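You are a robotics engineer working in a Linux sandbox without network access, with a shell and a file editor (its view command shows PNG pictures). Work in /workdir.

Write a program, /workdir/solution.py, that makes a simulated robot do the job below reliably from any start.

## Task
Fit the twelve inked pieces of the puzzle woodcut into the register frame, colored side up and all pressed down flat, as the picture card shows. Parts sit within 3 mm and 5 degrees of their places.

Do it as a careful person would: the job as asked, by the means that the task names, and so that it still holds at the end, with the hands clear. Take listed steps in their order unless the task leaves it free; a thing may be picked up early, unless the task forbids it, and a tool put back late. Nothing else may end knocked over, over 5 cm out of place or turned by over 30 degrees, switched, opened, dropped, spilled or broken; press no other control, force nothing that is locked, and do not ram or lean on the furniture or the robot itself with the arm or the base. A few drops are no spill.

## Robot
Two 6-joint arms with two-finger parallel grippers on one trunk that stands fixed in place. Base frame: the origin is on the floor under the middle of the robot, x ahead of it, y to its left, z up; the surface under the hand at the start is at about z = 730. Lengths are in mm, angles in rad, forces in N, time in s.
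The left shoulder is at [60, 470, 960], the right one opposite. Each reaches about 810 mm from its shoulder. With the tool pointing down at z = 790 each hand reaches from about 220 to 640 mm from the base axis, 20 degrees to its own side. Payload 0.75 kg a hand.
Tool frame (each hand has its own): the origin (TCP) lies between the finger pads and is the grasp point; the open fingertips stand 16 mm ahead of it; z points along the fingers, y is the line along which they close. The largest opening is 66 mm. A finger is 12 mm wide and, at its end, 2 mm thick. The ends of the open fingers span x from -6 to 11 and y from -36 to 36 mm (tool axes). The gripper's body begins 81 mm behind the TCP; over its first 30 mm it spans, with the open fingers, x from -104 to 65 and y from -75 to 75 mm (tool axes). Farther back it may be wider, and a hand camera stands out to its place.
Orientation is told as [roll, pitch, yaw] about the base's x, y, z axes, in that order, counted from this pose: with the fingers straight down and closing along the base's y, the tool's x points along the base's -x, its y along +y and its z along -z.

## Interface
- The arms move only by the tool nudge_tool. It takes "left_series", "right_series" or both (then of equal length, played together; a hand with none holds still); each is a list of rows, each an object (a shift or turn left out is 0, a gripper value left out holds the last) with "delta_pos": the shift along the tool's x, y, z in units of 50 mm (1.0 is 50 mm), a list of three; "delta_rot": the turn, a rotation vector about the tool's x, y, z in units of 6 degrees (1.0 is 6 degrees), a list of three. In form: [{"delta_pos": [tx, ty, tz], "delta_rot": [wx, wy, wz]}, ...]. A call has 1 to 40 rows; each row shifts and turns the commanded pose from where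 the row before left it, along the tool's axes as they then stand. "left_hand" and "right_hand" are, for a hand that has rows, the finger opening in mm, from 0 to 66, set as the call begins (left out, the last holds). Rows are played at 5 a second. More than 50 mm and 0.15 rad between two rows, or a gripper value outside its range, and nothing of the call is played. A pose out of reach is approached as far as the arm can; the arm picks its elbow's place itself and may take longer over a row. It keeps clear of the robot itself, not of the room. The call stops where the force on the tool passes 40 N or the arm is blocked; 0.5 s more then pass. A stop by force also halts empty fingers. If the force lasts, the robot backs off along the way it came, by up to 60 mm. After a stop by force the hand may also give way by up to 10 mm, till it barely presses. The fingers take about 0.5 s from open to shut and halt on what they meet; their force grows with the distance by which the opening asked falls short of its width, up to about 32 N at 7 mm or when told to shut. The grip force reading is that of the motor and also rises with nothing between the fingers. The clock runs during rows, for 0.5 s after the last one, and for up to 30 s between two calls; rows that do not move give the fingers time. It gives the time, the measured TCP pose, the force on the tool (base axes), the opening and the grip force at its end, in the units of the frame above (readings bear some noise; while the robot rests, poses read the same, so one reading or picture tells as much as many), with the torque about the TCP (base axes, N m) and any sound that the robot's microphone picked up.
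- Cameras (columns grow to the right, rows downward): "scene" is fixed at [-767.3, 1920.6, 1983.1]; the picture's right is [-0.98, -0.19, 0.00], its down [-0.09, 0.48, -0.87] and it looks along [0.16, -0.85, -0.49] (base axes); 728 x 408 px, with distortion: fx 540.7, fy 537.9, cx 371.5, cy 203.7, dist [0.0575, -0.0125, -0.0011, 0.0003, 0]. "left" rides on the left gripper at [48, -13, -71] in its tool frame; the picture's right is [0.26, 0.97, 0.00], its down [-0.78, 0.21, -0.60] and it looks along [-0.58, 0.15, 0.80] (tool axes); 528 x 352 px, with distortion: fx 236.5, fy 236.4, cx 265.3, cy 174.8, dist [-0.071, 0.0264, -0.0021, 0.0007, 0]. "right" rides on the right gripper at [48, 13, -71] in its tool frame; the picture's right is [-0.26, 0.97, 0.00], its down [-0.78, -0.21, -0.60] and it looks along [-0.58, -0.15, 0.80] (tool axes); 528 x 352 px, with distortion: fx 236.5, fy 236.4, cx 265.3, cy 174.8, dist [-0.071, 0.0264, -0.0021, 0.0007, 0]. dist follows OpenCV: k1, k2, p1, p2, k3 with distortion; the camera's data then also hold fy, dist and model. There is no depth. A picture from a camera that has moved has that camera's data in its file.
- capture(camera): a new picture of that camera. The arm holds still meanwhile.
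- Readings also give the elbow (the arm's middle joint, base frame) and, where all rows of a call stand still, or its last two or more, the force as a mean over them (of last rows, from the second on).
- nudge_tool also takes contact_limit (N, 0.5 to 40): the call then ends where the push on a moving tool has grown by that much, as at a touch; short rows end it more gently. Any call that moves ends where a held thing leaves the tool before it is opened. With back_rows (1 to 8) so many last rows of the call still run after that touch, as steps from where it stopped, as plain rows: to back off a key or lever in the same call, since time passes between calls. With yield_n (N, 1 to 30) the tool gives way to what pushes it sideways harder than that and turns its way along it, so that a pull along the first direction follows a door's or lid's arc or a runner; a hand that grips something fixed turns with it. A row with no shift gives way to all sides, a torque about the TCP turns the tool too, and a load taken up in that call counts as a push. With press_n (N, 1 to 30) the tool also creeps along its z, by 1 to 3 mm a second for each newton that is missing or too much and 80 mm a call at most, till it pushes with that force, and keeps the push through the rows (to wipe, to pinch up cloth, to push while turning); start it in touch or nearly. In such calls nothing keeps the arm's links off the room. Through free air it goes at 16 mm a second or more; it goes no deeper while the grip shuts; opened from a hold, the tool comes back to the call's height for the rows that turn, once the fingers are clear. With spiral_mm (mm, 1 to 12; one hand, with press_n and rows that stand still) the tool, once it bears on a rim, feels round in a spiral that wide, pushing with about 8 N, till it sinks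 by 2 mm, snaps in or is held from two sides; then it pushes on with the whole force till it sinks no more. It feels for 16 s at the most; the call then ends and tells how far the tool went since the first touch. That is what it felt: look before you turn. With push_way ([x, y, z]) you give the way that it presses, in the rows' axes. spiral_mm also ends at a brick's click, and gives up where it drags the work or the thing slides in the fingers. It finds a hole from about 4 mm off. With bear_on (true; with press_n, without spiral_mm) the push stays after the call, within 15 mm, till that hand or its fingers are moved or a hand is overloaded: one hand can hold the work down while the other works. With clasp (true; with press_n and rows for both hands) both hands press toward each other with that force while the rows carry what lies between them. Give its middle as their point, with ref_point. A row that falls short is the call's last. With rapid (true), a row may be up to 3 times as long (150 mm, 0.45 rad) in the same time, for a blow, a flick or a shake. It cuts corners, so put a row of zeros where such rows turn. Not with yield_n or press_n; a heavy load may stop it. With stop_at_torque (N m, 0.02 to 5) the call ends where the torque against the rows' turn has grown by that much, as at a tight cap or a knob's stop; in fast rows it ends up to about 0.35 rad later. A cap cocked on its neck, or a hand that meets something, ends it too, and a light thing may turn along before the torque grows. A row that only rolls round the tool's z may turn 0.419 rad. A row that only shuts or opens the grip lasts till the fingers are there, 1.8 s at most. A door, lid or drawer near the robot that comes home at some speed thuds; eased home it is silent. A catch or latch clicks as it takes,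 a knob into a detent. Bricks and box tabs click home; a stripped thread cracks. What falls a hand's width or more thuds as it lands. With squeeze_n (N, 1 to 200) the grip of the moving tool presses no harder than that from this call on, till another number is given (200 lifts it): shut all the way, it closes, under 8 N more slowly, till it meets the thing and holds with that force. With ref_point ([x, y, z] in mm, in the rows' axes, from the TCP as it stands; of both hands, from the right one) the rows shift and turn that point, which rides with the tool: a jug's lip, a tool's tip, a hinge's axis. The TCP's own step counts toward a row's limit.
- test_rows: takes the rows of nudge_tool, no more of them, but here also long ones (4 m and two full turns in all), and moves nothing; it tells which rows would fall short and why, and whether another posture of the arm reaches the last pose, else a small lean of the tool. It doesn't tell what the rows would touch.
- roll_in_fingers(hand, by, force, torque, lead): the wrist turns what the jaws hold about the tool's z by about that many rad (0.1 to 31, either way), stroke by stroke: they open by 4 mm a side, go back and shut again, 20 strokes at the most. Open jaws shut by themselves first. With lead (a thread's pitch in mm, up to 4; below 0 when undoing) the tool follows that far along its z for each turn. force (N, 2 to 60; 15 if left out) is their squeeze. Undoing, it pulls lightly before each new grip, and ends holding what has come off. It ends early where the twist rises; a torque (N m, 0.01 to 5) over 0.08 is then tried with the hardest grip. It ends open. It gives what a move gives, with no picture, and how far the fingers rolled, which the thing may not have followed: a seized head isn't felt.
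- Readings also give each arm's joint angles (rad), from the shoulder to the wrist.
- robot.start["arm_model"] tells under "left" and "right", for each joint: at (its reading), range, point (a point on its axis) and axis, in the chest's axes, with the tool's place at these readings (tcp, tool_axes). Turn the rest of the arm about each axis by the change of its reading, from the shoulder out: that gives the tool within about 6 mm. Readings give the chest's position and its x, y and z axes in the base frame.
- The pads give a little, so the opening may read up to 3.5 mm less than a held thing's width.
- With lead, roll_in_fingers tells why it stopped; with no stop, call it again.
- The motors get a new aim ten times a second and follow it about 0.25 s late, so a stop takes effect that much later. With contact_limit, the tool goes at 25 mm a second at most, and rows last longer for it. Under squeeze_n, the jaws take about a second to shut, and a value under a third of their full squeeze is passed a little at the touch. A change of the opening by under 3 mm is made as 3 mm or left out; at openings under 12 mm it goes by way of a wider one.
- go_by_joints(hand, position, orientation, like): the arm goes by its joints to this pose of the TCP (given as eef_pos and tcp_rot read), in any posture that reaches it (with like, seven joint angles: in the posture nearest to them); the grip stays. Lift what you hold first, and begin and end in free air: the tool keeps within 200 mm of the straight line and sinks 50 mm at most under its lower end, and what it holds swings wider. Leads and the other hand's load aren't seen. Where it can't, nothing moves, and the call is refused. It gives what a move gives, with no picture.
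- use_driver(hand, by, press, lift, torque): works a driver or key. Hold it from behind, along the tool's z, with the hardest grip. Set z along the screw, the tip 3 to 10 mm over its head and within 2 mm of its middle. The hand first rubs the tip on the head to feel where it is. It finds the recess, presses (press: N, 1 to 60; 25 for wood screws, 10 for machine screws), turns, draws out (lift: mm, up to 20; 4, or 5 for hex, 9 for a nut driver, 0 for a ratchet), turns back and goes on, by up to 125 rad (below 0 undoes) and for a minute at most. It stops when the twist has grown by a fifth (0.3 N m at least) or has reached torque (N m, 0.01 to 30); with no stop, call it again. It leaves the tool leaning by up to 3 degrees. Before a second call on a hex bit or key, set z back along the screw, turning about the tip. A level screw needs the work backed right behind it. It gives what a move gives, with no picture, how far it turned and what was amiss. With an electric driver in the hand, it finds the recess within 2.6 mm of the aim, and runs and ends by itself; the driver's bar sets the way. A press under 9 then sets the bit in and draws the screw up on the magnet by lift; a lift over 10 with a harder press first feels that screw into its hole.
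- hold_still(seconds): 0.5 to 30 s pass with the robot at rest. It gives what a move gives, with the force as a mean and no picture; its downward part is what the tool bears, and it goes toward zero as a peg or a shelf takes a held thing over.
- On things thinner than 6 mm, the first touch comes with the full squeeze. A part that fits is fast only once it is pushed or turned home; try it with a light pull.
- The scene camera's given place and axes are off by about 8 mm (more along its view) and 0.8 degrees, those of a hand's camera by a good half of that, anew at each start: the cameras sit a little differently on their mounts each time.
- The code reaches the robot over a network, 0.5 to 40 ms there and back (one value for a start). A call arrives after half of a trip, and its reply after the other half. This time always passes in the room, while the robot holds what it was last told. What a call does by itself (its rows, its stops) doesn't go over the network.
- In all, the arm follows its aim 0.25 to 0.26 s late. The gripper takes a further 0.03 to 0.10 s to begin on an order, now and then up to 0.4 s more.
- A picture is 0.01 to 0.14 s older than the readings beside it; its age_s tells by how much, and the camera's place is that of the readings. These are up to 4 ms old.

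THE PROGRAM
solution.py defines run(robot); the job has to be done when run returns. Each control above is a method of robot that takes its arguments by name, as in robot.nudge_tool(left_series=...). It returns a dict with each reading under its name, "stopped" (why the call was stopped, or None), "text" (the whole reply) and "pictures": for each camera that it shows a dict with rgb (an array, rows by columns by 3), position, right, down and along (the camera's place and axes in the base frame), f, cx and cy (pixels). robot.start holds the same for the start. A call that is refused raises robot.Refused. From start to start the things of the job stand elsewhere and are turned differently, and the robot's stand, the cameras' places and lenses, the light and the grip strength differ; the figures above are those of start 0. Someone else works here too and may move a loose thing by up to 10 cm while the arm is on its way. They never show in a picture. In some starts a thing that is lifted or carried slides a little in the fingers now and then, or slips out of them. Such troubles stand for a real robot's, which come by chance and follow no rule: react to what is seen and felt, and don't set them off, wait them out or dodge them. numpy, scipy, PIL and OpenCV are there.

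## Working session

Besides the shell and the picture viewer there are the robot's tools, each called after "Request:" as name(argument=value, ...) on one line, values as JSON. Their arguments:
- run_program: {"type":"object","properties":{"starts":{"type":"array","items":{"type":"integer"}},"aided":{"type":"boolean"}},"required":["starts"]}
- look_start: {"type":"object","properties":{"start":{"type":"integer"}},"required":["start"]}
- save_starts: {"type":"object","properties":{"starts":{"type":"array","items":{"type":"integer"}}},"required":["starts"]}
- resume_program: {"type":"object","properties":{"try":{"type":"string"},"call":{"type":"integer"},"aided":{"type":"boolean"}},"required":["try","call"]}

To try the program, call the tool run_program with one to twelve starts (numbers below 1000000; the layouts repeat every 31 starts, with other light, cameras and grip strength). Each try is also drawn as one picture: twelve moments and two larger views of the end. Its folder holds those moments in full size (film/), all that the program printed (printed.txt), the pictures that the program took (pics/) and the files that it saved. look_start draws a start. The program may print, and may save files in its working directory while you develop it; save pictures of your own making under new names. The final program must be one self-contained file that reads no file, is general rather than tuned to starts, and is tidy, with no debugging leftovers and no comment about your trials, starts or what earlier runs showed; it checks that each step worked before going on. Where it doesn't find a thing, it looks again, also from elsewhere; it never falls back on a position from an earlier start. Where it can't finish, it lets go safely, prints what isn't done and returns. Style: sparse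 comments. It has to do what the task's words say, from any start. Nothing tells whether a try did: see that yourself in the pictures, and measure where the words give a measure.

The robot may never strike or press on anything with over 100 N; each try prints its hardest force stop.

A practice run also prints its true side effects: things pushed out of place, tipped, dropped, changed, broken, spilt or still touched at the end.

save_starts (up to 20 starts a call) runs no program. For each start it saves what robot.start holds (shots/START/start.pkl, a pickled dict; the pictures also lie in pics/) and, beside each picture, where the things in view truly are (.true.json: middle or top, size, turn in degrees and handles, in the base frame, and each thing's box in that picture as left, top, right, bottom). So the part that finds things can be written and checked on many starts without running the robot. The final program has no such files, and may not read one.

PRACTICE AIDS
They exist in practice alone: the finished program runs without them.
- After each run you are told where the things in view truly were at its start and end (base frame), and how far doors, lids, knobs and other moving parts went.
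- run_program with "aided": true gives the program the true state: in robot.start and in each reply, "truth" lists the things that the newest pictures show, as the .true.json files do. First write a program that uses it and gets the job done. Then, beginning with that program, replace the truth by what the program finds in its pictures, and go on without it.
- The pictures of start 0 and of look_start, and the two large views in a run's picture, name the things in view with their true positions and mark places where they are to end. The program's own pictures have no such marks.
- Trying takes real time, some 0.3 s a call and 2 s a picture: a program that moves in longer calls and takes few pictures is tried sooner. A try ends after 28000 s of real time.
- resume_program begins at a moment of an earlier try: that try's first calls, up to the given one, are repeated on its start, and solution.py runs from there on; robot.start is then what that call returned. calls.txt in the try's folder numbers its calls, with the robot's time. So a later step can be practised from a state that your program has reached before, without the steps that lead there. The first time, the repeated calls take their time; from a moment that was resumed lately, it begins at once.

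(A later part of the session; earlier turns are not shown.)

```bash
cd /workdir; cat src/f_arm.py src/g_job.py
```

```text
# ---------------------------------------------------------------- moving

class Trouble(Exception):
    """A step did not work out."""


FRICTION = np.array([2.2, 14, 6.5, 2.6, 3.5, 3.0]) / 1000
SCATTER = np.array([0.8, 1.8, 2.5, 2.5, 3.0, 2.5]) / 1000
SLIGHT = 2e-4
FOLD = np.array([0, -0.55, 1, 0, -0.3, 0])
STILL = {'delta_pos': [0, 0, 0]}


def sag(hand, q):
    tool, screws = forward(hand, q, True)
    rise = (screws[:3].T + np.cross(screws[3:].T, apply(tool, np.array([0, 0, -110]))))[:, 2] / 1000
    elbow = 0.06 * np.cos(q[1]) + 0.3 * np.sin(q[1])
    return (np.array([0, 4 + 24.6 * elbow, 2, 0, 0, 0]) - np.array([0, 17, 24, 60, 46, 0]) * rise) / 1000


class Arm:
    """Drives one arm, leading each joint by its sag and friction, which it learns as it goes."""

    def __init__(self, robot, hand, model):
        self.robot, self.hand, self.model = robot, hand, model
        self.lead = np.c_[np.zeros(6), FRICTION]
        self.doubt = np.array([np.diag([2e-3, 0.15 * f + 5e-4]) ** 2 for f in FRICTION])
        self.note(robot.start)
        self.aim, self.opening = self.read, 66.0
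        picture = robot.start['pictures'][hand]
        u, _, v = np.linalg.svd(np.c_[picture['right'], picture['down'], picture['along']])
        model.mount[hand] = inverse(self.read) @ pose(u @ v, picture['position'])

    def note(self, reply):
        rotation = Rotation.from_euler('xyz', reply[self.hand + '_tcp_rot']).as_matrix()
        self.read = pose(rotation, reply[self.hand + '_eef_pos']) @ DOWN
        self.width = reply[self.hand + '_grip_width']
        self.q = backward(self.hand, self.read)
        self.model.follow(self.hand, self.q)

    def tool(self):
        return self.model.tool(self.hand)

    def joints(self, tool):
        q = self.model.joints_for(self.hand, tool)
        if not np.all((q > LOWEST) & (q < HIGHEST)):
            raise Trouble('out of reach')
        return q

    def shoot(self):
        shot = Shot(self.robot.capture(camera=self.hand)['pictures'][self.hand], self.hand, self.width)
        shot.q = self.q
        return shot

    def reset(self, q):
        """Goes to a posture by joints, which also makes the commanded pose known."""
        aim = forward(self.hand, q - sag(self.hand, q))
        angles = Rotation.from_matrix((aim @ DOWN)[:3, :3]).as_euler('xyz')
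        self.note(self.robot.go_by_joints(hand=self.hand, position=aim[:3, 3].tolist(), orientation=angles.tolist(),
                                          like=np.insert(q, 2, 0).tolist()))
        self.aim = aim

    def regain(self):
        """A stop leaves the commanded pose unknown: lifts the hand clear and sets it anew."""
        self.aim = forward(self.hand, self.q - sag(self.hand, self.q))
        self.send(self.rows_to(shift(z=40) @ self.aim))
        self.reset(self.q)

    def send(self, rows):
        for i in range(0, len(rows), 40):
            reply = self.robot.nudge_tool(**{self.hand + '_series': rows[i:i + 40], self.hand + '_hand': self.opening})
            self.note(reply)
            if reply['stopped']:
                self.aim = None
                raise Trouble(reply['stopped'])

    def grip(self, opening):
        self.opening = float(opening)
        self.send([STILL] * 3)

    def rows_to(self, aim):
        """Rows are given in steps of 0.1 mm and 0.01 degrees, as the robot takes them."""
        step, rows = twist(inverse(self.aim) @ aim), []
        for left in range(int(max(np.linalg.norm(step[:3]) / 45, np.linalg.norm(step[3:]) / 0.14)) + 1, 0, -1):
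            step = twist(inverse(self.aim) @ aim) / left
            move, angles = step[:3].round(1), (step[3:] / DEG).round(2)
            self.aim = self.aim @ motion(np.r_[move, angles * DEG])
            rows.append({'delta_pos': (move / 50).tolist(), 'delta_rot': (angles / 6).tolist()})
        return rows

    def play(self, path, free=True):
        """Follows a path of postures. Only moves in free air teach it anything."""
        start, last, way, rows = self.q, self.q, np.zeros(6), []
        offset, friction = self.lead.T
        held = backward(self.hand, self.aim) + sag(self.hand, start) + offset - start
        idle = np.clip(np.nan_to_num(held), -friction - SCATTER, friction + SCATTER)
        for q in path:
            moves = np.abs(q - last) > SLIGHT
            way = np.where(moves, np.sign(q - last), way)
            stops = [] if rows else [(last, 0.8)]
            last = np.where(moves, q, last)
            for posture, share in stops + [(last, 1)]:
                command = posture - sag(self.hand, posture) - offset + np.where(way, share * way * friction, idle)
                rows += self.rows_to(forward(self.hand, np.clip(command, LOWEST + 0.003, HIGHEST - 0.003)))
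        self.send(rows + [STILL])
        if free:
            self.learn(self.q - last, way * (np.abs(last - start) > 2 * SCATTER), np.abs(last - start).max())

    def learn(self, error, way, moved):
        for j in range(6):
            self.doubt[j, 0, 0] += 3e-4 ** 2 + 1.5e-3 ** 2 * min(moved, 1)
            if way[j]:
                rate, noise = np.array([1, -way[j]]), SCATTER[j] * (1 + min(moved / 0.2, 1))
                gain = self.doubt[j] @ rate / (rate @ self.doubt[j] @ rate + noise ** 2)
                self.lead[j] += gain * np.clip(error[j], -4 * noise, 4 * noise)
                self.doubt[j] -= np.outer(gain, rate @ self.doubt[j])

    def slide(self, tool, free=True, step=12.0):
        """Moves in a straight line."""
        here = self.tool()
        way = twist(inverse(here) @ tool)
        count = int(max(np.linalg.norm(way[:3]) / step, np.linalg.norm(way[3:]) / 0.1)) + 2
        shares = np.sin(np.arange(1, count + 1) / count * np.pi / 2)
        self.play([self.joints(here @ motion(s * way)) for s in shares], free)

    def rise(self, by):
        self.slide(self.raised(by))

    def raised(self, by):
        """The tool's pose so much higher, drawn toward the shoulder if it has to be."""
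        here = self.tool()
        back = (SHOULDER[self.hand] - here[:3, 3]) * (1, 1, 0)
        for share in (0, 0.01, 0.02, 0.04):
            tool = shift(*(share * back)) @ shift(z=by) @ here
            if np.isfinite(self.model.joints_for(self.hand, tool)).all():
                break
        return tool

    def error(self, tool):
        """Offset of the fingertips from where that pose has them."""
        return apply(self.tool(), TIP) - apply(tool, TIP)

    def travel(self, tool, room, points, height):
        """Goes to a pose by joints, with these points of the tool that high over the table and clear of the card."""
        hand, model = self.hand, self.model

        def lowest(m):
            return apply(m, points)[:, 2].min() - TABLE

        if lowest(self.tool()) < height - 8:
            self.rise(height - lowest(self.tool()))
        start, goal = self.q, self.joints(tool)
        first, last = lowest(self.tool()), lowest(tool)
        span = np.linalg.norm(tool[:3, 3] - self.tool()[:3, 3])
        count = int(max(span / 26, np.abs(goal - start).max() / 0.1)) + 3
        for fold in (0, 0.15, 0.3, 0.5, 0.75, 1.0):
            path, gaps = [], []
            for share in (1 - np.cos(np.arange(1, count + 1) / count * np.pi)) / 2:
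                bow = np.sin(share * np.pi)
                q = start + share * (goal - start) + fold * bow * FOLD
                level = max(first + share * (last - first), min(first, last) + min(span / 8, 10) * bow)
                for _ in range(4):
                    m = model.tool(hand, q)
                    lack = max(level - lowest(m), (TABLE + 45 - apply(m, BODY)[:, 2].min()) - 30 * (1 - bow))
                    q[1] -= lack / np.linalg.norm((m[:3, 3] - SHOULDER[hand])[:2])
                path.append(q)
                gaps.append(room.before_card(apply(model.tool(hand, q), np.r_[points, BODY])).min())
            if np.all(gaps >= np.minimum(25, np.linspace(gaps[0], gaps[-1], count) - 2)):
                return self.play(path[:-1] + [goal])
        raise Trouble('no way past the card')


# ---------------------------------------------------------------- planning

ORDER = ['grey', 'blue', 'teal', 'green', 'brown', 'orange', 'yellow', 'purple', 'black', 'white', 'red', 'pink']
FOOT = {n: lifted(OUTLINE[n], 0) for n in PIECES}
MIDDLE = {n: FACE[n].mean(0) for n in PIECES}
LIP = RAIL - FLOOR


class Planner:
    """Chooses grasps, postures and places from what the model holds."""

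    def __init__(self, eyes):
        self.eyes, self.model = eyes, eyes.model
        self.grasps = {n: Grasps(n) for n in PIECES}

    def home(self, name):
        return self.model.where('frame') @ shift(*HOME[name], FLOOR)

    def offset(self, name):
        return inverse(self.home(name)) @ self.model.where(name)

    def near_home(self, name, mm, degrees):
        if name not in self.model.base or name in self.model.holder:
            return False
        m = self.offset(name)
        return np.hypot(*m[:2, 3]) < mm and abs(yaw_of(m)) < degrees * DEG

    def inside(self, name):
        """Whether the piece lies flat on the frame's floor, at or near its place."""
        return self.near_home(name, 8, 12) and abs(self.offset(name)[2, 3]) < 1.5 and tilt_of(self.offset(name)) < 2 * DEG

    def on_frame(self, name):
        if name not in self.model.base:
            return False
        foot = apply(inverse(self.model.where('frame')) @ self.model.where(name), FOOT[name])
        return distance(INNER, foot).min() < 0

    def outward(self, name):
        """The way in which a piece is packed, to leave room for the neighbours still to come."""
        facing = sum((b for n, b in BORDERS[name].items() if not self.inside(n)), np.zeros(2))
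        return np.clip(-facing / 12, -1, 1)

    def stance(self, points, stay, back=np.eye(4)):
        """The easiest (cost, hand, stance) with which the fingertips, set back so far, reach these points."""
        room, options = Room(self.eyes), []
        tools = np.array([shift(*p) @ STANCES @ back for p in points])
        for hand in HANDS:
            cost = reach_cost(self.model, room, hand, tools, 0.0).max(0) + STANCE_COST + 2 * (hand != stay)
            roll = np.nan_to_num(self.model.joints_for(hand, tools[0])[:, 5])
            cost += 0.4 * np.abs(roll - self.model.q[hand][5])
            options.append((cost.min(), hand, STANCES[cost.argmin()] @ back))
        return min(options, key=lambda option: option[0])

    def pick_costs(self, name, room, where):
        grasps = self.grasps[name]
        tools = where @ grasps.tool
        cost = np.array([reach_cost(self.model, room, h, tools, grasps.opening) for h in HANDS])
        return cost + room.finger_cost(tools, grasps.width, grasps.opening)

    def place_costs(self, name, room):
        grasps = self.grasps[name]
        tools = self.home(name) @ grasps.tool
        cost = 1.5 * np.array([reach_cost(self.model, room, h, tools, grasps.opening) for h in HANDS])
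        return cost + np.minimum(room.finger_cost(tools, grasps.width + 4, grasps.opening), 1.0)

    def stages(self, name, room):
        """Level poses on free table near the frame."""
        frame = self.model.where('frame')
        spots = grid(np.arange(-170, 131, 20), np.arange(-320, 321, 20)).reshape(-1, 2) + frame[:2, 3]
        free = cv2.distanceTransform(np.uint8(room.heights < TABLE + 1), cv2.DIST_L2, 5)
        cells = np.int32(spots - room.CORNER)
        gap = np.minimum(free[cells[:, 1], cells[:, 0]], room.before_card(lifted(spots, TABLE)) - 10)
        spots = spots[gap > np.linalg.norm(OUTLINE[name], axis=1).max() + 12]
        return np.array([flat(*s, yaw, TABLE) for s in spots for yaw in np.arange(0, 360, 30) * DEG]).reshape(-1, 4, 4)

    def plan(self, name, shunned):
        """Gives (hand, grasp, pose to set the piece down for a new grasp or None), or None if it can't be pinched."""
        grasps, room, where = self.grasps[name], Room(self.eyes, name), self.model.where(name)
        pick, place = self.pick_costs(name, room, where) + shunned, self.place_costs(name, room)
        if not np.isfinite(pick).any():
            return None
        direct = pick + place + grasps.cost
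        h, g = np.unravel_index(direct.argmin(), direct.shape)
        best = (direct[h, g], HANDS[h], g, None)
        first, second = 0.5 * (pick + grasps.cost), place + grasps.cost
        stages = self.stages(name, room)
        if best[0] > second.min() + first.min() + 4 and len(stages):

            def leg(cost):
                options = [(h, g) for h in (0, 1) for g in np.argsort(cost[h])[:10]]
                return options, np.array([cost[h, g] + reach_cost(
                    self.model, room, HANDS[h], stages @ grasps.tool[g], grasps.opening[g]) for h, g in options])

            (options, there), (_, on) = leg(first), leg(second)
            detour = sum(np.linalg.norm(stages[:, :2, 3] - m[:2, 3], axis=1) for m in (where, self.home(name)))
            total = there.min(0) + on.min(0) + detour / 500 + 3
            s = total.argmin()
            h, g = options[there[:, s].argmin()]
            best = min(best, (total[s], HANDS[h], g, stages[s]), key=lambda option: option[0])
        return best[1:] if np.isfinite(best[0]) else None

    def way_out(self, name, stay):
        """A drag that brings a piece to where it can be pinched."""
        room, where = Room(self.eyes, name, 0), self.model.where(name)
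        outline = apply(where, lifted(rim(OUTLINE[name], 4), 0))
        point, options = apply(where, MIDDLE[name]), []
        for angle in np.arange(0, 360, 20) * DEG:
            way = np.array([np.cos(angle), np.sin(angle), 0])
            clear = (room.above(outline + np.arange(3, 150, 3)[:, None, None] * way) > -3).all(1)
            for length in np.arange(15, 3 * np.cumprod(clear).sum() - 5, 15):
                moves = [(length + more) * way for more in (-6, 6)]
                cost = max((self.pick_costs(name, room, shift(*m) @ where) + self.grasps[name].cost).min() for m in moves)
                options.append((cost + length / 60, angle, length * way))
        for cost, _, move in sorted(options, key=lambda option: option[:2])[:20]:
            if np.isfinite(cost + self.stance([point, point + move], stay)[0]):
                return move
        raise Trouble('there is no way to take it')

    def entry(self, name):
        """The pose over the piece's place with the most room around it, and that room."""
        cell, half = 0.1, np.abs(OUTLINE[name]).max(0) + 14
        back = inverse(self.home(name))

        def corners(where, outline):
            return [np.int32((apply(back @ where, lifted(outline, 0))[:, :2] + half) / cell * 16)]

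        free = np.zeros(np.int32(2 * half[::-1] / cell), np.uint8)
        cv2.fillPoly(free, corners(self.model.where('frame'), INNER), 1, shift=4)
        for other in PIECES:
            if other != name and self.inside(other):
                cv2.fillPoly(free, corners(self.model.where(other), OUTLINE[other]), 0, shift=4)
        gaps = cell * (cv2.distanceTransform(free, cv2.DIST_L2, 5) - cv2.distanceTransform(1 - free, cv2.DIST_L2, 5))
        moves, points = grid(*[np.arange(-6, 6.1, 0.25)] * 2).reshape(-1, 2), lifted(rim(OUTLINE[name], 1.2), 0)
        best = []
        for yaw in np.arange(-4, 4.1, 0.5) * DEG:
            cells = np.int32((apply(turn(2, yaw), points)[:, :2] + moves[:, None] + half) / cell + 0.5)
            gap = gaps[cells[..., 1], cells[..., 0]].min(1)
            score = np.minimum(gap, 3.2) - 0.12 * np.linalg.norm(moves, axis=1) - 0.1 * abs(yaw) / DEG
            best.append((score.max(), gap[score.argmax()], *moves[score.argmax()], yaw))
        _, gap, x, y, yaw = max(best)
        return self.home(name) @ flat(x, y, yaw), gap
```

```bash
cd /workdir; cat src/h_job.py
```

```text
# ---------------------------------------------------------------- the job

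CARRY, CRUISE = 40.0, 55.0
PRESS = 6.0
TRIES = 12
LEVELS = TABLE + np.array([0, FLOOR, THICK, FLOOR + THICK])


def view(hand, x, y, lean, z=1040):
    rotation = turn(2, -0.26 * SIDE[hand]) @ turn(1, -lean * DEG) @ DOWN
    return shift(x, y, z) @ rotation @ shift(-48, 13 * SIDE[hand], 71)


SWEEP = [(270, -14), (300, 2), (340, 16), (390, 28)]
SURVEY = {h: [view(h, x, a, lean) for x, lean in SWEEP] + [view(h, x, b, lean) for x, lean in SWEEP[::-1]]
          for h, a, b in (('left', 170, 430), ('right', -360, -100))}
CLOSER = {h: [view(h, x, y, lean, 950) for i, y in enumerate(ys)
              for x, lean in [(250, -16), (310, -10), (380, -4), (440, 6)][::(-1) ** i]]
          for h, ys in (('left', (60, 280, 500)), ('right', (-460, -280, -100)))}
PARK = {h: shift(300, 430 * SIDE[h], 960) @ DOWN for h in HANDS}


class Job(Planner):
    def __init__(self, robot):
        super().__init__(Eyes())
        self.robot = robot
        self.arms = {h: Arm(robot, h, self.model) for h in HANDS}
        self.arm = self.arms['right']
        self.unsure, self.tries, self.nudges = set(), Counter(), Counter()
        self.shunned = {n: np.zeros((2, len(self.grasps[n].cost))) for n in PIECES}

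    # -- getting about

    def use(self, hand):
        """The arm to work with; the other one is parked first."""
        if self.arm.hand != hand:
            self.go(PARK[self.arm.hand])
            self.arm = self.arms[hand]
        return self.arm

    def go(self, tool):
        arm, room = self.arm, Room(self.eyes)
        for name in self.model.holder:
            return arm.travel(tool, room, apply(inverse(arm.tool()) @ self.model.where(name), FOOT[name]), CARRY)
        arm.travel(tool, room, finger_points(max(arm.width, arm.opening)), CRUISE)

    # -- looking

    def look(self):
        shot = self.arm.shoot()
        self.eyes.read(shot)
        for name in self.unsure & set(shot.seen):
            self.accept(name)
        return shot

    def accept(self, name):
        """Takes a sighting as good; a piece that seems to lie level does so."""
        self.unsure.discard(name)
        where = self.model.where(name)
        level = LEVELS[np.abs(LEVELS - where[2, 3]).argmin()]
        if name not in self.model.holder and abs(where[2, 3] - level) < 2.5 and tilt_of(where) < 3.5 * DEG:
            self.model.rest(name, level)

    def disturb(self, names, cov):
        for name in names:
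            self.model.loosen(name, cov)
            self.unsure.add(name)

    def survey(self):
        for hand in ('right', 'left'):
            self.arms[hand].reset(backward(hand, SURVEY[hand][0]))
        shots = []
        for hand, arm in self.arms.items():
            mounts = 0
            for i, tool in enumerate(SURVEY[hand]):
                goal = backward(hand, tool)
                arm.opening = 0.0 if i else 66.0
                arm.play(np.linspace(arm.q, goal, 3 + int(np.abs(goal - arm.q).max() / 0.1))[1:])
                if i in (0, 7) or (i in (1, 6) and not mounts):
                    if arm.width < 60:
                        arm.grip(66)
                    mounts += self.eyes.learn_mount(arm.shoot())
                if arm.width > 3:
                    arm.grip(0)
                shots.append(arm.shoot())
        self.eyes.survey(shots)

    def inspect(self, point, distance=110):
        """Looks at a point from so far beyond the fingertips."""
        cost, hand, stance = self.stance([point], self.arm.hand, shift(0.27 * distance - 21, 0, -distance))
        if not np.isfinite(cost):
            raise Trouble('there is no view of it')
        self.use(hand).opening = 0.0
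        self.go(shift(*point) @ stance)
        return self.look()

    def spot(self, shot, name, last):
        """Finds a piece in a picture, near the pose it last had."""
        eyes = self.eyes
        if name in self.model.base:
            self.model.forget(name)
        found = (eyes.discover([shot], name, last[:2, 3], 160, LEVELS, least=0.85)
                 or eyes.refit(shot, name, spread(3, 4, 8, 5), [last])
                 or eyes.find_tipped(shot, name, last[:2, 3], 120)
                 or eyes.discover([shot], name, last[:2, 3], 160, LEVELS))
        if found:
            self.accept(name)
        return found

    def locate(self, name):
        """Looks for a piece where it was last, then around there, then all over the table."""
        if name in self.model.base:
            last = self.model.where(name)
            for distance, aside in ((90, 0), (190, 0), (130, 70), (130, -70)):
                shot = self.inspect(apply(last, MIDDLE[name]) + (0, aside, 0), distance)
                if name in shot.seen or self.spot(shot, name, last):
                    return
        for hand in sorted(HANDS, key=lambda h: h != self.arm.hand):
            self.use(hand).opening = 0.0
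            for tool in CLOSER[hand]:
                self.go(tool)
                shot = self.look()
                for missing in [n for n in PIECES if n not in self.model.base]:
                    if self.eyes.discover([shot], missing, heights=LEVELS[:2]):
                        self.unsure.discard(missing)
                if name in self.model.base:
                    return
        raise Trouble('it is not to be seen')

    def confirm(self, names):
        """Sees to it that these pieces have been seen since they were last touched."""
        for name in names:
            if name in self.unsure:
                self.locate(name)

    # -- handling

    def tool_for(self, name, where):
        return where @ inverse(self.model.where(name)) @ self.arm.tool()

    def check_hold(self, name):
        if self.arm.width < 8:
            raise Trouble('it has slipped out')
        self.model.loosen(name, spread(0.3, 0.3, 0.7, 0.5))
        shot = self.look()
        if name not in shot.seen and not self.eyes.refit(shot, name, spread(3, 2.5, 7, 6)):
            raise Trouble('it is not seen in the hand')

    def check_place(self, name):
        """Looks at the piece under the hand. Gives whether it lies as it was thought to."""
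        model, eyes = self.model, self.eyes
        last = model.where(name)
        model.loosen(name, spread(1, 0, 0, 1))
        shot = self.look()
        if name not in shot.seen:
            if not self.spot(shot, name, last):
                model.put(name, last, spread(3, 0.5, 0.5, 3))
                self.unsure.add(name)
                return False
        elif tilt_of(last) < 2 * DEG:
            turned = eyes.search(shot, name, last[:2, 3], 10, yaw_of(last) + np.arange(36, 330, 9) * DEG, (last[2, 3],), 0.5)
            if turned and turned[0] > eyes.quality(shot, name, shot.seen[name], shot.free) + 0.03:
                eyes.adopt(shot, name, *turned[1:])
        change = inverse(last) @ model.where(name)
        return np.linalg.norm(change[:3, 3]) < 10 and np.linalg.norm(twist(change)[3:]) < 10 * DEG

    def pick(self, name, g):
        """Gives False if the piece has to be planned for anew."""
        arm, model, grasps = self.arm, self.model, self.grasps[name]
        arm.opening = float(grasps.opening[g])
        self.go(shift(z=HOVER + 12) @ model.where(name) @ grasps.tool[g])
        if not self.check_place(name):
            return False
        tool = model.where(name) @ grasps.tool[g]
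        self.disturb([name], spread(0.3, 0, 0, 0.3))
        for _ in range(3):
            arm.slide(shift(z=12) @ tool)
            arm.slide(tool, False)
            if np.linalg.norm(arm.error(tool) * (1, 1, 1.3)) < 2.4:
                break
        else:
            raise Trouble('the fingers do not get down')
        arm.grip(0)
        if not -6 < arm.width - grasps.width[g] < 4:
            raise Trouble('the grip is wrong')
        model.hand_over(name, arm.hand)
        model.loosen(name, spread(1.2, 0.5, 1.5, 3))
        arm.rise(max(TABLE + CARRY - model.where(name)[2, 3], 20))
        self.check_hold(name)
        return True

    def release(self, name, z):
        arm, model = self.arm, self.model
        model.hand_over(name, None)
        where = model.where(name)
        model.base[name] = flat(*where[:2, 3], yaw_of(where), z)
        self.disturb([name], spread(1, 1.5, 2.5, 1.5))
        arm.grip(min(arm.width + 12, 66))
        arm.rise(HOVER + 6)
        self.look()

    def set_down(self, name, where):
        self.go(self.tool_for(name, shift(z=CARRY) @ where))
        self.check_hold(name)
        self.arm.slide(self.tool_for(name, shift(z=10) @ where))
        self.arm.slide(self.tool_for(name, where), False)
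        self.release(name, TABLE)

    def put_aside(self, name):
        """Sets the held piece on the nearest free spot, level or else as it hangs."""
        arm, model, room = self.arm, self.model, Room(self.eyes)
        where, stages = model.where(name), self.stages(name, room)
        hanging = turn(2, -yaw_of(where)) @ pose(where[:3, :3])
        hanging = shift(z=-apply(hanging, FOOT[name])[:, 2].min()) @ hanging
        goals = np.r_[stages, stages @ hanging]
        cost = reach_cost(model, room, arm.hand, goals @ inverse(where) @ arm.tool(), arm.width)
        cost += np.linalg.norm(goals[:, :3] - where[:3], axis=1) @ (0.5, 0.5, -4, 0.01)
        if not np.isfinite(cost).any():
            raise Trouble('there is no room for it')
        tool = self.tool_for(name, goals[cost.argmin()])
        self.go(shift(z=CARRY) @ tool)
        arm.slide(shift(z=10) @ tool)
        arm.slide(tool, False)
        self.release(name, TABLE)

    def sink(self, name, level):
        """Lowers the held piece into its gap. Gives the height at which it hangs there, or None if it met a rim."""
        arm, entry = self.arm, self.entry(name)[0]
        tool = self.tool_for(name, entry)
        fingers = apply(tool, np.concatenate([finger_points(arm.width + w) for w in (0, 6, 13)]))
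        lowest = max(0.8, 1.5 - Room(self.eyes, margin=4).above(fingers).min())
        for z in [level - 4.5] * int(level - 4.5 > lowest + 3) + [lowest]:
            arm.slide(shift(z=z) @ tool, False)
            if arm.error(shift(z=z) @ tool)[2] > 2.6:
                break
        self.disturb([n for n in PIECES if self.inside(n)], spread(0.3, 0, 0, 0.3))
        self.check_hold(name)
        heights = apply(self.offset(name), FOOT[name])[:, 2]
        return lowest if heights.max() < min(max(lowest + 3, LIP - 1.5), level - 1.5) else None

    def insert(self, name):
        arm, model = self.arm, self.model
        level = THICK if any(map(self.inside, BORDERS[name])) else LIP
        self.go(self.tool_for(name, shift(z=CARRY - FLOOR) @ self.home(name)))
        self.check_hold(name)
        for _ in range(6):
            arm.slide(self.tool_for(name, shift(z=level + 7) @ self.entry(name)[0]))
            self.check_hold(name)
            z = self.sink(name, level)
            if z is not None:
                break
            arm.rise(CARRY - FLOOR + 3 - self.offset(name)[2, 3])
            self.check_hold(name)
        else:
            raise Trouble('it does not go in')
        pack = 2.4 * self.outward(name)
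        if z > LIP - 3.5:
            spot = HOME[name] + OUTLINE[name]
            pack = np.clip(pack, INNER[0] + 1.3 - spot.min(0), INNER[2] - 1.3 - spot.max(0))
        if np.abs(self.outward(name)).max() > 0:
            arm.slide(self.tool_for(name, self.home(name) @ shift(*pack, z)), False)
        self.disturb([n for n in PIECES if self.inside(n)], spread(0.6, 0, 0, 0.6))
        self.release(name, TABLE + FLOOR)

    def drag(self, name, move):
        """Presses on a piece with the shut fingertips and takes it along by that much."""
        model, length = self.model, np.linalg.norm(move)
        way = model.where(name)[:3, :3].T @ move / max(length, 1e-6)
        spots = MIDDLE[name] - np.outer(np.arange(8), way)
        spot = spots[max(np.sum(distance(OUTLINE[name], spots) < -7) - 1, 0)]
        point = apply(model.where(name), spot)
        cost, hand, stance = self.stance([point, point + move], self.arm.hand)
        if not np.isfinite(cost):
            raise Trouble('it is out of reach')
        arm = self.use(hand)
        arm.opening = 0.0
        self.go(shift(*point) @ shift(z=HOVER) @ stance)
        self.look()
        tool = shift(*apply(model.where(name), spot)) @ stance
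        sink = min(max(self.offset(name)[2, 3], 0), 8) if self.near_home(name, 15, 25) else 0
        arm.slide(shift(z=8) @ tool)
        arm.slide(shift(z=-PRESS) @ tool, False)
        if length:
            arm.slide(shift(*move) @ shift(z=-PRESS - sink) @ tool, False, 6)
        moved = arm.error(tool) * (1, 1, 0)
        model.base[name] = shift(*moved) @ model.base[name]
        self.disturb([n for n in BORDERS[name] if self.inside(n)], spread(0.4, 0, 0, 0.4))
        self.disturb([name], spread(1 + length / 8, 0.3 + sink, 0.3 + sink, 1 + length / 6))
        arm.rise(HOVER)

    def drag_home(self, name, beyond):
        """Drags a piece to its place and, as the arm gives, a little farther."""
        move = apply(self.home(name), lifted(beyond, THICK)) - apply(self.model.where(name), np.array([0, 0, THICK]))
        move[2] = 0
        self.drag(name, move * (1 + 1.5 / max(np.linalg.norm(move), 0.1)))

    def make_room(self, name):
        """Packs the neighbours if they leave too tight a gap."""
        near = [n for n in BORDERS[name] if self.inside(n)]
        self.confirm(near)
        while near and self.entry(name)[1] < 0.9:
            other = min(near, key=lambda n: self.offset(n)[:2, 3] @ self.outward(n) / np.abs(self.outward(n)).sum())
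            near.remove(other)
            self.drag_home(other, 2 * self.outward(other))
            self.confirm([other] + near)

    def handle(self, name):
        if name in self.unsure or name not in self.model.base:
            self.locate(name)
        if self.inside(name):
            return
        if self.near_home(name, 12, 15) and self.nudges[name] < 2:
            self.nudges[name] += 1
            return self.drag_home(name, np.zeros(2))
        if not self.on_frame(name):
            self.make_room(name)
        plan = self.plan(name, self.shunned[name])
        if plan is None:
            return self.drag(name, self.way_out(name, self.arm.hand))
        hand, g, stage = plan
        self.use(hand)
        try:
            if self.pick(name, g):
                self.nudges[name] = 0
                self.insert(name) if stage is None else self.set_down(name, stage)
        except Trouble:
            kind = g - g % len(LEANS)
            self.shunned[name][HANDS.index(hand), kind:kind + len(LEANS)] += 2
            raise

    def recover(self):
        """Leaves the hand empty and clear, wherever a step broke off."""
        arm, model = self.arm, self.model
        for name in list(model.holder):
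            if arm.width < 8:
                where = model.where(name)
                model.put(name, flat(*where[:2, 3], yaw_of(where), TABLE), spread(15, 0.1, 0.1, 15))
                self.unsure.add(name)
        if not model.holder and arm.width > 8 and arm.opening == 0:
            arm.aim = arm.read if arm.aim is None else arm.aim
            arm.grip(min(arm.width + 12, 66))
        if arm.aim is None:
            arm.regain()
        for name in list(model.holder):
            self.put_aside(name)

    def attempt(self, step, *arguments):
        try:
            return step(*arguments)
        except (Trouble, self.robot.Refused):
            pass
        for _ in range(3):
            try:
                return self.recover()
            except (Trouble, self.robot.Refused):
                pass

    def next_piece(self):
        left = [n for n in ORDER if not self.inside(n) and self.tries[n] < TRIES]
        return min(left, key=lambda n: not self.on_frame(n), default=None)

    def press(self, name):
        if self.near_home(name, 2.0, 90):
            self.drag(name, np.zeros(3))
        else:
            self.drag_home(name, np.zeros(2))

    def work(self):
        self.survey()
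        pressed = set()
        for _ in range(5):
            while name := self.next_piece():
                self.tries[name] += 1
                pressed.discard(name)
                self.attempt(self.handle, name)
            todo = [n for n in ORDER if self.inside(n) and not (n in pressed and self.near_home(n, 2.4, 4))]
            if not todo:
                break
            for name in todo:
                self.attempt(self.press, name)
                pressed.add(name)
            self.attempt(self.confirm, ORDER)
        self.go(PARK[self.arm.hand])


def run(robot):
    Job(robot).work()
```

```bash
cd /workdir; cat src/c_model.py src/d_eyes.py
```

```text
# ---------------------------------------------------------------- what is known

BODIES = ['frame'] + PIECES
ARM_SPREAD = np.r_[np.array([1, 0.5, 0.5, 2.5, 1.8, 2.8]) * DEG, [3] * 3, [0.3 * DEG] * 3, [4] * 3, [0.4 * DEG] * 3]
WOBBLE = spread(0.35, 0.35, 0.1, 0.1)


class Model:
    """Kalman filter over the arms' errors and the poses of frame and pieces.

    An arm has joint offsets, a shoulder offset, a camera mount error and a small
    wobble that changes with posture. A body's origin is the middle of its foot.
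    """

    def __init__(self):
        self.arm = {h: 24 * i for i, h in enumerate(HANDS)}
        self.slot = {n: slice(48 + 6 * i, 54 + 6 * i) for i, n in enumerate(BODIES)}
        self.x = np.zeros(48 + 6 * len(BODIES))
        self.cov = np.zeros((len(self.x),) * 2)
        for i in self.arm.values():
            self.cov[i:i + 18, i:i + 18] = np.diag(ARM_SPREAD ** 2)
            self.cov[i + 18:i + 24, i + 18:i + 24] = WOBBLE
        self.q, self.mount, self.base, self.holder = {}, {}, {}, {}

    def follow(self, hand, q):
        if hand in self.q:
            moved = np.abs(q - self.q[hand]).max()
            keep = np.exp(-moved / 0.5) * (0.85 if moved > 0 else 1)
            w = slice(self.arm[hand] + 18, self.arm[hand] + 24)
            self.x[w] *= keep
            self.cov[w] *= keep
            self.cov[:, w] *= keep
            self.cov[w, w] += (1 - keep ** 2) * WOBBLE
        self.q[hand] = q

    def _errors(self, hand):
        x = self.x[self.arm[hand]:self.arm[hand] + 24]
        shoulder = pose(position=SHOULDER[hand])
        return x[:6], shoulder @ motion(x[6:12]) @ inverse(shoulder), motion(x[12:18]), motion(x[18:])

    def tool(self, hand, q=None):
        offsets, shoulder, _, wobble = self._errors(hand)
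        return shoulder @ forward(hand, (self.q[hand] if q is None else q) + offsets) @ wobble

    def joints_for(self, hand, tool):
        offsets, shoulder, _, wobble = self._errors(hand)
        return backward(hand, inverse(shoulder) @ tool @ inverse(wobble)) - offsets

    def lens(self, hand):
        return self.mount[hand] @ self._errors(hand)[2]

    def camera(self, hand):
        return self.tool(hand) @ self.lens(hand)

    def where(self, name):
        local = self.base[name] @ motion(self.x[self.slot[name]])
        return self.tool(self.holder[name]) @ local if name in self.holder else local

    def _tool_rate(self, hand):
        """World twist of the tool per unit of each state."""
        i = self.arm[hand]
        rate = np.zeros((6, len(self.x)))
        rate[:, i:i + 6] = forward(hand, self.q[hand] + self.x[i:i + 6], True)[1]
        rate[:, i + 6:i + 12] = adjoint(pose(position=SHOULDER[hand]))
        rate[:, i + 18:i + 24] = adjoint(self.tool(hand))
        return rate

    def sight(self, hand, name):
        """A body's (or the tool's) pose in the camera, and its own-axes rate per state."""
        i, camera = self.arm[hand], self.camera(hand)
        body = self.tool(hand) if name == 'tool' else self.where(name)
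        rate = np.zeros((6, len(self.x)))
        rate[:, i + 12:i + 18] = -adjoint(camera)
        if name != 'tool' and self.holder.get(name) != hand:
            rate -= self._tool_rate(hand)
        rate = adjoint(inverse(body)) @ rate
        if name != 'tool':
            rate[:, self.slot[name]] = np.eye(6)
        return inverse(camera) @ body, rate

    def doubt(self, hand, world):
        """Covariance of the camera's pose, in the axes of a pose in the world."""
        i = self.arm[hand]
        rate = self._tool_rate(hand)
        rate[:, i + 12:i + 18] = adjoint(self.camera(hand))
        rate = adjoint(inverse(world)) @ rate
        return rate @ self.cov @ rate.T

    def reopen(self):
        """Widens the belief again, so that the same pictures can be read from a better guess."""
        for i in self.arm.values():
            self.cov[i:i + 12, i:i + 12] += np.diag(ARM_SPREAD[:12] ** 2) / 25
        for name in self.base:
            self.loosen(name, spread(2, 0, 0, 1))

    def put(self, name, where, cov, held=False):
        """Sets a body's pose anew: in the world or, if it stays held, on the tool."""
        s = self.slot[name]
        if not held:
            self.holder.pop(name, None)
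        self.base[name] = where
        self.x[s] = self.cov[s] = self.cov[:, s] = 0
        self.cov[s, s] = cov

    def forget(self, name):
        self.put(name, None, 0)
        del self.base[name]

    def loosen(self, name, cov):
        self.cov[self.slot[name], self.slot[name]] += cov

    def rest(self, name, z):
        """Takes it as known that the piece lies level, with its foot at that height."""
        where, rows = self.where(name), self.slot[name].start + np.array([2, 3, 4])
        off = twist(inverse(where) @ flat(*where[:2, 3], yaw_of(where), z))[2:5]
        gain = self.cov[:, rows] @ np.linalg.inv(self.cov[np.ix_(rows, rows)] + spread(0, 0.1, 0.1, 0)[2:5, 2:5])
        self.x += gain @ off
        self.cov -= gain @ self.cov[rows]

    def hand_over(self, name, hand):
        """From now on the piece moves with that hand (None: with the table)."""
        s, world = self.slot[name], self.where(name)
        carrier = hand or self.holder[name]
        change = np.eye(len(self.x))
        change[s] += (-1 if hand else 1) * adjoint(inverse(world)) @ self._tool_rate(carrier)
        self.cov = change @ self.cov @ change.T
        self.x[s] = 0
        self.base[name] = inverse(self.tool(hand)) @ world if hand else world
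        if hand:
            self.holder[name] = hand
        else:
            del self.holder[name]

    def learn(self, shot, edges, fitted):
        """Iterated update from the edges of bodies, which were fitted at these poses in the camera."""
        start = self.x.copy()
        for again in (False, True, True):
            weight, pull = np.zeros_like(self.cov), np.zeros_like(self.x)
            for name in edges:
                seen, rate = self.sight(shot.hand, name)
                h, g = edges[name].equations(shot, seen, anchor=None if again else fitted[name])
                weight += rate.T @ h @ rate
                pull += rate.T @ g
            cov = np.linalg.solve(np.eye(len(start)) + self.cov @ weight, self.cov)
            self.x = start + cov @ (pull + weight @ (self.x - start))
        self.cov = (cov + cov.T) / 2


# ---------------------------------------------------------------- reading pictures

ALL_YAWS = np.arange(-180, 180, 9) * DEG
LEVEL = spread(15, 0.05, 0.03, 15)
# Share of an outline that is plain ink: carved lines and weak contrast break it.
PLAIN = {'grey': 0.84, 'blue': 0.85, 'red': 0.85, 'green': 0.92, 'teal': 0.95, 'brown': 0.95}
DISTINCT = ('frame', 'black', 'orange', 'pink', 'purple', 'yellow', 'green', 'brown')

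# The card's face in its own axes (x right, y up the slope), and the scale and middle of its drawing.
CARD_SLOPE = turn(0, 60.5 * DEG)
CARD_FACE = rectangle(210, 152) + (0, 152)
CARD_SCALE, CARD_MIDDLE = 1.74, np.array([0, 141])


class Eyes:
    """Keeps the model in step with what the pictures show."""

    def __init__(self):
        self.model = Model()
        self.table = {h: np.zeros((0, 3), np.float32) for h in HANDS}
        self.grey = {}
        self.card = None

    def prepare(self, shot):
        model, hand = self.model, shot.hand
        model.follow(hand, shot.q)
        shot.fingers = finger_mask(shot, model.lens(hand), shot.opening)
        shot.free = beside(shot.fingers)
        if len(self.table[hand]) < 3000:
            self.table[hand] = np.r_[self.table[hand], table_grey(shot, model.camera(hand))]
            self.grey[hand] = np.median(self.table[hand], 0) if len(self.table[hand]) else np.full(3, 175.0)

    def learn_mount(self, shot):
        """Places the camera on the tool by the outline of the open fingers."""
        model = self.model
        model.follow(shot.hand, shot.q)
        seen, edges = finger_edges(shot, model.lens(shot.hand))
        if edges.support(shot, seen) < 0.55:
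            return False
        model.learn(shot, {'tool': edges}, {'tool': seen})
        return True

    def clear_view(self, shot, name):
        """Where nothing that stands higher can hide the body."""
        model, mask = self.model, np.zeros_like(shot.fingers)
        level = model.where(name)[2, 3] if name in model.base else TABLE + FLOOR + THICK
        for other in PIECES:
            if other == name or other not in model.base or name in model.holder:
                continue
            if model.holder.get(other, shot.hand) == shot.hand and (
                    name == 'frame' or model.where(other)[2, 3] > level + 1.5 or other in model.holder):
                mask |= piece_mask(shot, model.sight(shot.hand, other)[0], other)
        return shot.free * beside(mask, 1)

    def quality(self, shot, name, fitted, free):
        if fitted is None:
            return 0
        colours, grey = shot.colours(fitted[0], FACE[name], free)[1], self.grey[shot.hand]
        if len(colours) < 8:
            return 0
        if name in ('grey', 'black'):
            inked = np.ptp(np.median(colours, 0) / grey) < 0.2
        else:
            shadows = (1, 1.4, 2) if np.linalg.norm(fitted[0][:3, 3]) < 1.5 * NEAR else (1,)
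            inked = np.any([ink_match(colours * k, grey, name) for k in shadows], 0).mean() > 0.3
        return fitted[1].support(shot, fitted[0]) / PLAIN.get(name, 1) if inked or name in self.model.holder else 0

    def share_in_view(self, shot, name, free):
        seen = self.model.sight(shot.hand, name)[0]
        camera = inverse(seen)[:3, 3]
        if np.linalg.norm(camera) > 480 or camera[2] - THICK < 0.3 * np.linalg.norm(camera):
            return 0
        points = np.concatenate([np.linspace(a, b, int(np.linalg.norm(b - a) / 4) + 1) for a, b in LINES[name]])
        return (shot.sample(free, shot.project(apply(seen, points))) > 0.99).mean()

    def search(self, shot, name, centre, radius, yaws=ALL_YAWS, heights=(TABLE,), least=0.7):
        """Looks for a level body by its colour. Gives (quality, foot height, pose in the camera, edges)."""
        model, hand = self.model, shot.hand
        camera, free = model.camera(hand), self.clear_view(shot, name)
        signs = evidence(shot, self.grey[hand], name) * free
        if self.card is not None:
            face = apply(inverse(camera) @ self.card @ CARD_SLOPE, lifted(rim(CARD_FACE, 20), 0))
            face = shot.project(face[face[:, 2] > 40])
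            if len(face) > 2:
                cv2.fillConvexPoly(signs, cv2.convexHull(np.int32(face)), -1.0)
        best = None
        for z in heights:
            for world in candidates(shot, camera, name, signs, z, np.array(centre), radius, yaws):
                cov = LEVEL + model.doubt(hand, world)
                fitted = fit(shot, name, inverse(camera) @ world, cov, free, reaches=(5, 4, 3, 2))
                quality = self.quality(shot, name, fitted, free)
                if quality > 0.7 and fitted[1].visible >= least * fitted[1].total and (not best or quality > best[0]):
                    best = (quality, z) + fitted
        return best

    def track(self, shot, name, free):
        """Finds a known body near where it is expected. Gives (pose in the camera, edges) or None."""
        model = self.model
        expected, rate = model.sight(shot.hand, name)
        cov = rate @ model.cov @ rate.T
        size = 100 if name == 'frame' else 30
        doubt = np.sqrt(np.trace(cov[:3, :3]) + size ** 2 * np.trace(cov[3:, 3:]))
        blur = doubt * shot.focal[0] / np.linalg.norm(expected[:3, 3])
        fitted = None
        if blur > 3.5 and name not in model.holder and tilt_of(model.where(name)) < 3 * DEG:
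            world = model.where(name)
            yaws = yaw_of(world) + np.arange(-8, 9, 4) * DEG
            found = self.search(shot, name, world[:2, 3], 3 * doubt, yaws, (world[2, 3],), 0.45)
            fitted = found and found[2:]
        if not fitted and (blur < 5 or name != 'frame'):
            reaches = (3, 2, 2) if blur < 2 else (7, 5, 3, 2)
            fitted = fit(shot, name, expected, 2 * cov + spread(0.3, 0.2, 0.1, 0.3), free, reaches=reaches)
        if self.quality(shot, name, fitted, free) < (0.55 if blur < 2 else 0.68):
            return None
        h, g = fitted[1].equations(shot, fitted[0])
        step = twist(inverse(expected) @ fitted[0]) + np.linalg.solve(h + np.diag([1e-3] * 3 + [1] * 3), g)
        surprise = step @ np.linalg.solve(np.eye(6) + h @ (cov + spread(0.15, 0.15, 0.05, 0.1)), h @ step)
        return fitted if surprise < 30 else None

    def refit(self, shot, name, cov, around=None, tries=40):
        """Tries many poses around the expected one (or these), for a piece that has slid or tipped."""
        model, free, best = self.model, self.clear_view(shot, name), (0.72, None)
        camera, top = model.camera(shot.hand), shift(z=THICK)
        steps = np.random.default_rng(0).normal(size=(tries, 6)) * np.sqrt(np.diag(cov))
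        for step, world in product(np.r_[np.zeros((1, 6)), steps], around or [model.where(name)]):
            expected = inverse(camera) @ world
            fitted = fit(shot, name, expected @ top @ motion(step) @ inverse(top), cov, free, expected, (9, 6, 4, 3, 2))
            quality = self.quality(shot, name, fitted, free)
            if quality > best[0] and fitted[1].visible > (0.3 if name in model.holder else 0.5) * fitted[1].total:
                best = quality, fitted
            if best[0] > 0.92:
                break
        if best[1] is None:
            return False
        seen, edges = best[1]
        model.put(name, (model.lens(shot.hand) if name in model.holder else camera) @ seen, cov, name in model.holder)
        model.learn(shot, {name: edges}, {name: seen})
        shot.seen[name] = best[1]
        return True

    def find_tipped(self, shot, name, centre, radius):
        """Looks for a piece that may lie on other things, level or not."""
        signs = evidence(shot, self.grey[shot.hand], name) * shot.free
        around = candidates(shot, self.model.camera(shot.hand), name, signs, TABLE + 14, centre, radius, ALL_YAWS, 0.35)
        return bool(around) and self.refit(shot, name, spread(4, 9, 13, 8), around)

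    def read(self, shot):
        """Updates the model from a picture. Notes in the shot what was seen and what was missed."""
        model = self.model
        self.prepare(shot)
        shot.seen, shot.missed = {}, {}
        for name in list(model.base):
            if model.holder.get(name, shot.hand) != shot.hand or self.share_in_view(shot, name, shot.free) < 0.1:
                continue
            free = self.clear_view(shot, name)
            share = self.share_in_view(shot, name, free)
            if share > (0.1 if name == 'frame' else 0.3):
                fitted = self.track(shot, name, free)
                if fitted:
                    shot.seen[name] = fitted
                else:
                    shot.missed[name] = share
        model.learn(shot, {n: f[1] for n, f in shot.seen.items()}, {n: f[0] for n, f in shot.seen.items()})

    def discover(self, shots, name, centre=(470, 60), radius=620, heights=(TABLE,), farthest=520, least=0.7):
        """Searches pictures for a body and takes the pose on which they agree best."""
        model, found = self.model, []
        yaws = (-90 + np.arange(-40, 41, 4)) * DEG if name == 'frame' else ALL_YAWS
        for shot in shots:
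            model.follow(shot.hand, shot.q)
            hit = self.search(shot, name, centre, radius, yaws, heights, 0.45 if name == 'frame' else 0.7)
            if hit and hit[0] > least and np.linalg.norm(hit[2][:3, 3]) < farthest:
                worth = (hit[0] - 0.65) / np.sum(hit[2][:3, 3] ** 2)
                found.append((worth, model.camera(shot.hand) @ hit[2], shot) + hit[1:])
        if not found:
            return False

        def backing(one):
            return one[0] + sum(o[0] for o in found if np.linalg.norm(o[1][:2, 3] - one[1][:2, 3]) < 20
                                and abs(wrap(yaw_of(o[1]) - yaw_of(one[1]))) < 0.25)

        _, _, shot, *hit = max(found, key=backing)
        self.adopt(shot, name, *hit)
        return True

    def adopt(self, shot, name, z, seen, edges):
        """Takes a level body into the model as a search has found it."""
        model = self.model
        model.follow(shot.hand, shot.q)
        world = model.camera(shot.hand) @ seen
        model.put(name, flat(*world[:2, 3], yaw_of(world), z), spread(60, 0.05 if z == TABLE else 0.4, 0.03, 60))
        model.learn(shot, {name: edges}, {name: seen})
        shot.seen[name] = seen, edges
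        shot.missed.pop(name, None)

    def find_card(self, shots):
        """Places the picture card by the colours of its drawing."""
        model, views = self.model, []
        names = ('teal', 'blue', 'yellow', 'green', 'pink', 'purple', 'orange', 'brown')
        for shot in shots:
            model.follow(shot.hand, shot.q)
            views.append((shot, inverse(model.camera(shot.hand)),
                          [evidence(shot, self.grey[shot.hand], n) * shot.free for n in names]))
        spots = []
        for n in names:
            drawn = (HOME[n] + FACE[n][::len(FACE[n]) // 9, :2]) * CARD_SCALE + CARD_MIDDLE
            spots.append(apply(CARD_SLOPE, lifted(drawn, 0)))
        frame = model.where('frame')
        best = np.r_[frame[:2, 3] + (250, 0), -90 * DEG]
        for spans, steps in (((130, 240, 28), (13, 20, 7)), ((12, 16, 6), (4, 4, 2))):
            ranges = [np.arange(-a, a + 0.1, b) for a, b in zip(spans, steps)]
            trials = best + np.stack(np.meshgrid(*ranges), -1).reshape(-1, 3) * (1, 1, DEG)
            poses = np.array([flat(*t, TABLE) for t in trials])
            score = np.zeros(len(trials))
            for i, points in enumerate(spots):
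                world = points @ poses[:, :3, :3].transpose(0, 2, 1) + poses[:, None, :3, 3]
                for shot, back, signs in views:
                    score += np.maximum(shot.sample(signs[i], shot.project(apply(back, world))), -0.2).sum(1)
            best = trials[score.argmax()]
        self.card = flat(*best, TABLE) if score.max() > 25 else None

    def survey(self, shots):
        """Calibrates on the most distinct things, then looks for all that is still unknown."""
        model = self.model
        for shot in shots:
            self.prepare(shot)
        if self.card is None:
            for shot in shots:
                self.read(shot)
                for name in DISTINCT:
                    if name not in model.base:
                        self.discover([shot], name, farthest=430)
            model.reopen()
        for shot in shots:
            self.read(shot)
        if 'frame' not in model.base:
            self.discover(shots, 'frame')
        if self.card is None and 'frame' in model.base:
            self.find_card(shots)
        for name in PIECES:
            if name in model.base and sum(1 if name in s.seen else -int(s.missed.get(name, 0) > 0.9) for s in shots) < 0:
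                model.forget(name)
            if name not in model.base:
                self.discover(shots, name)
```

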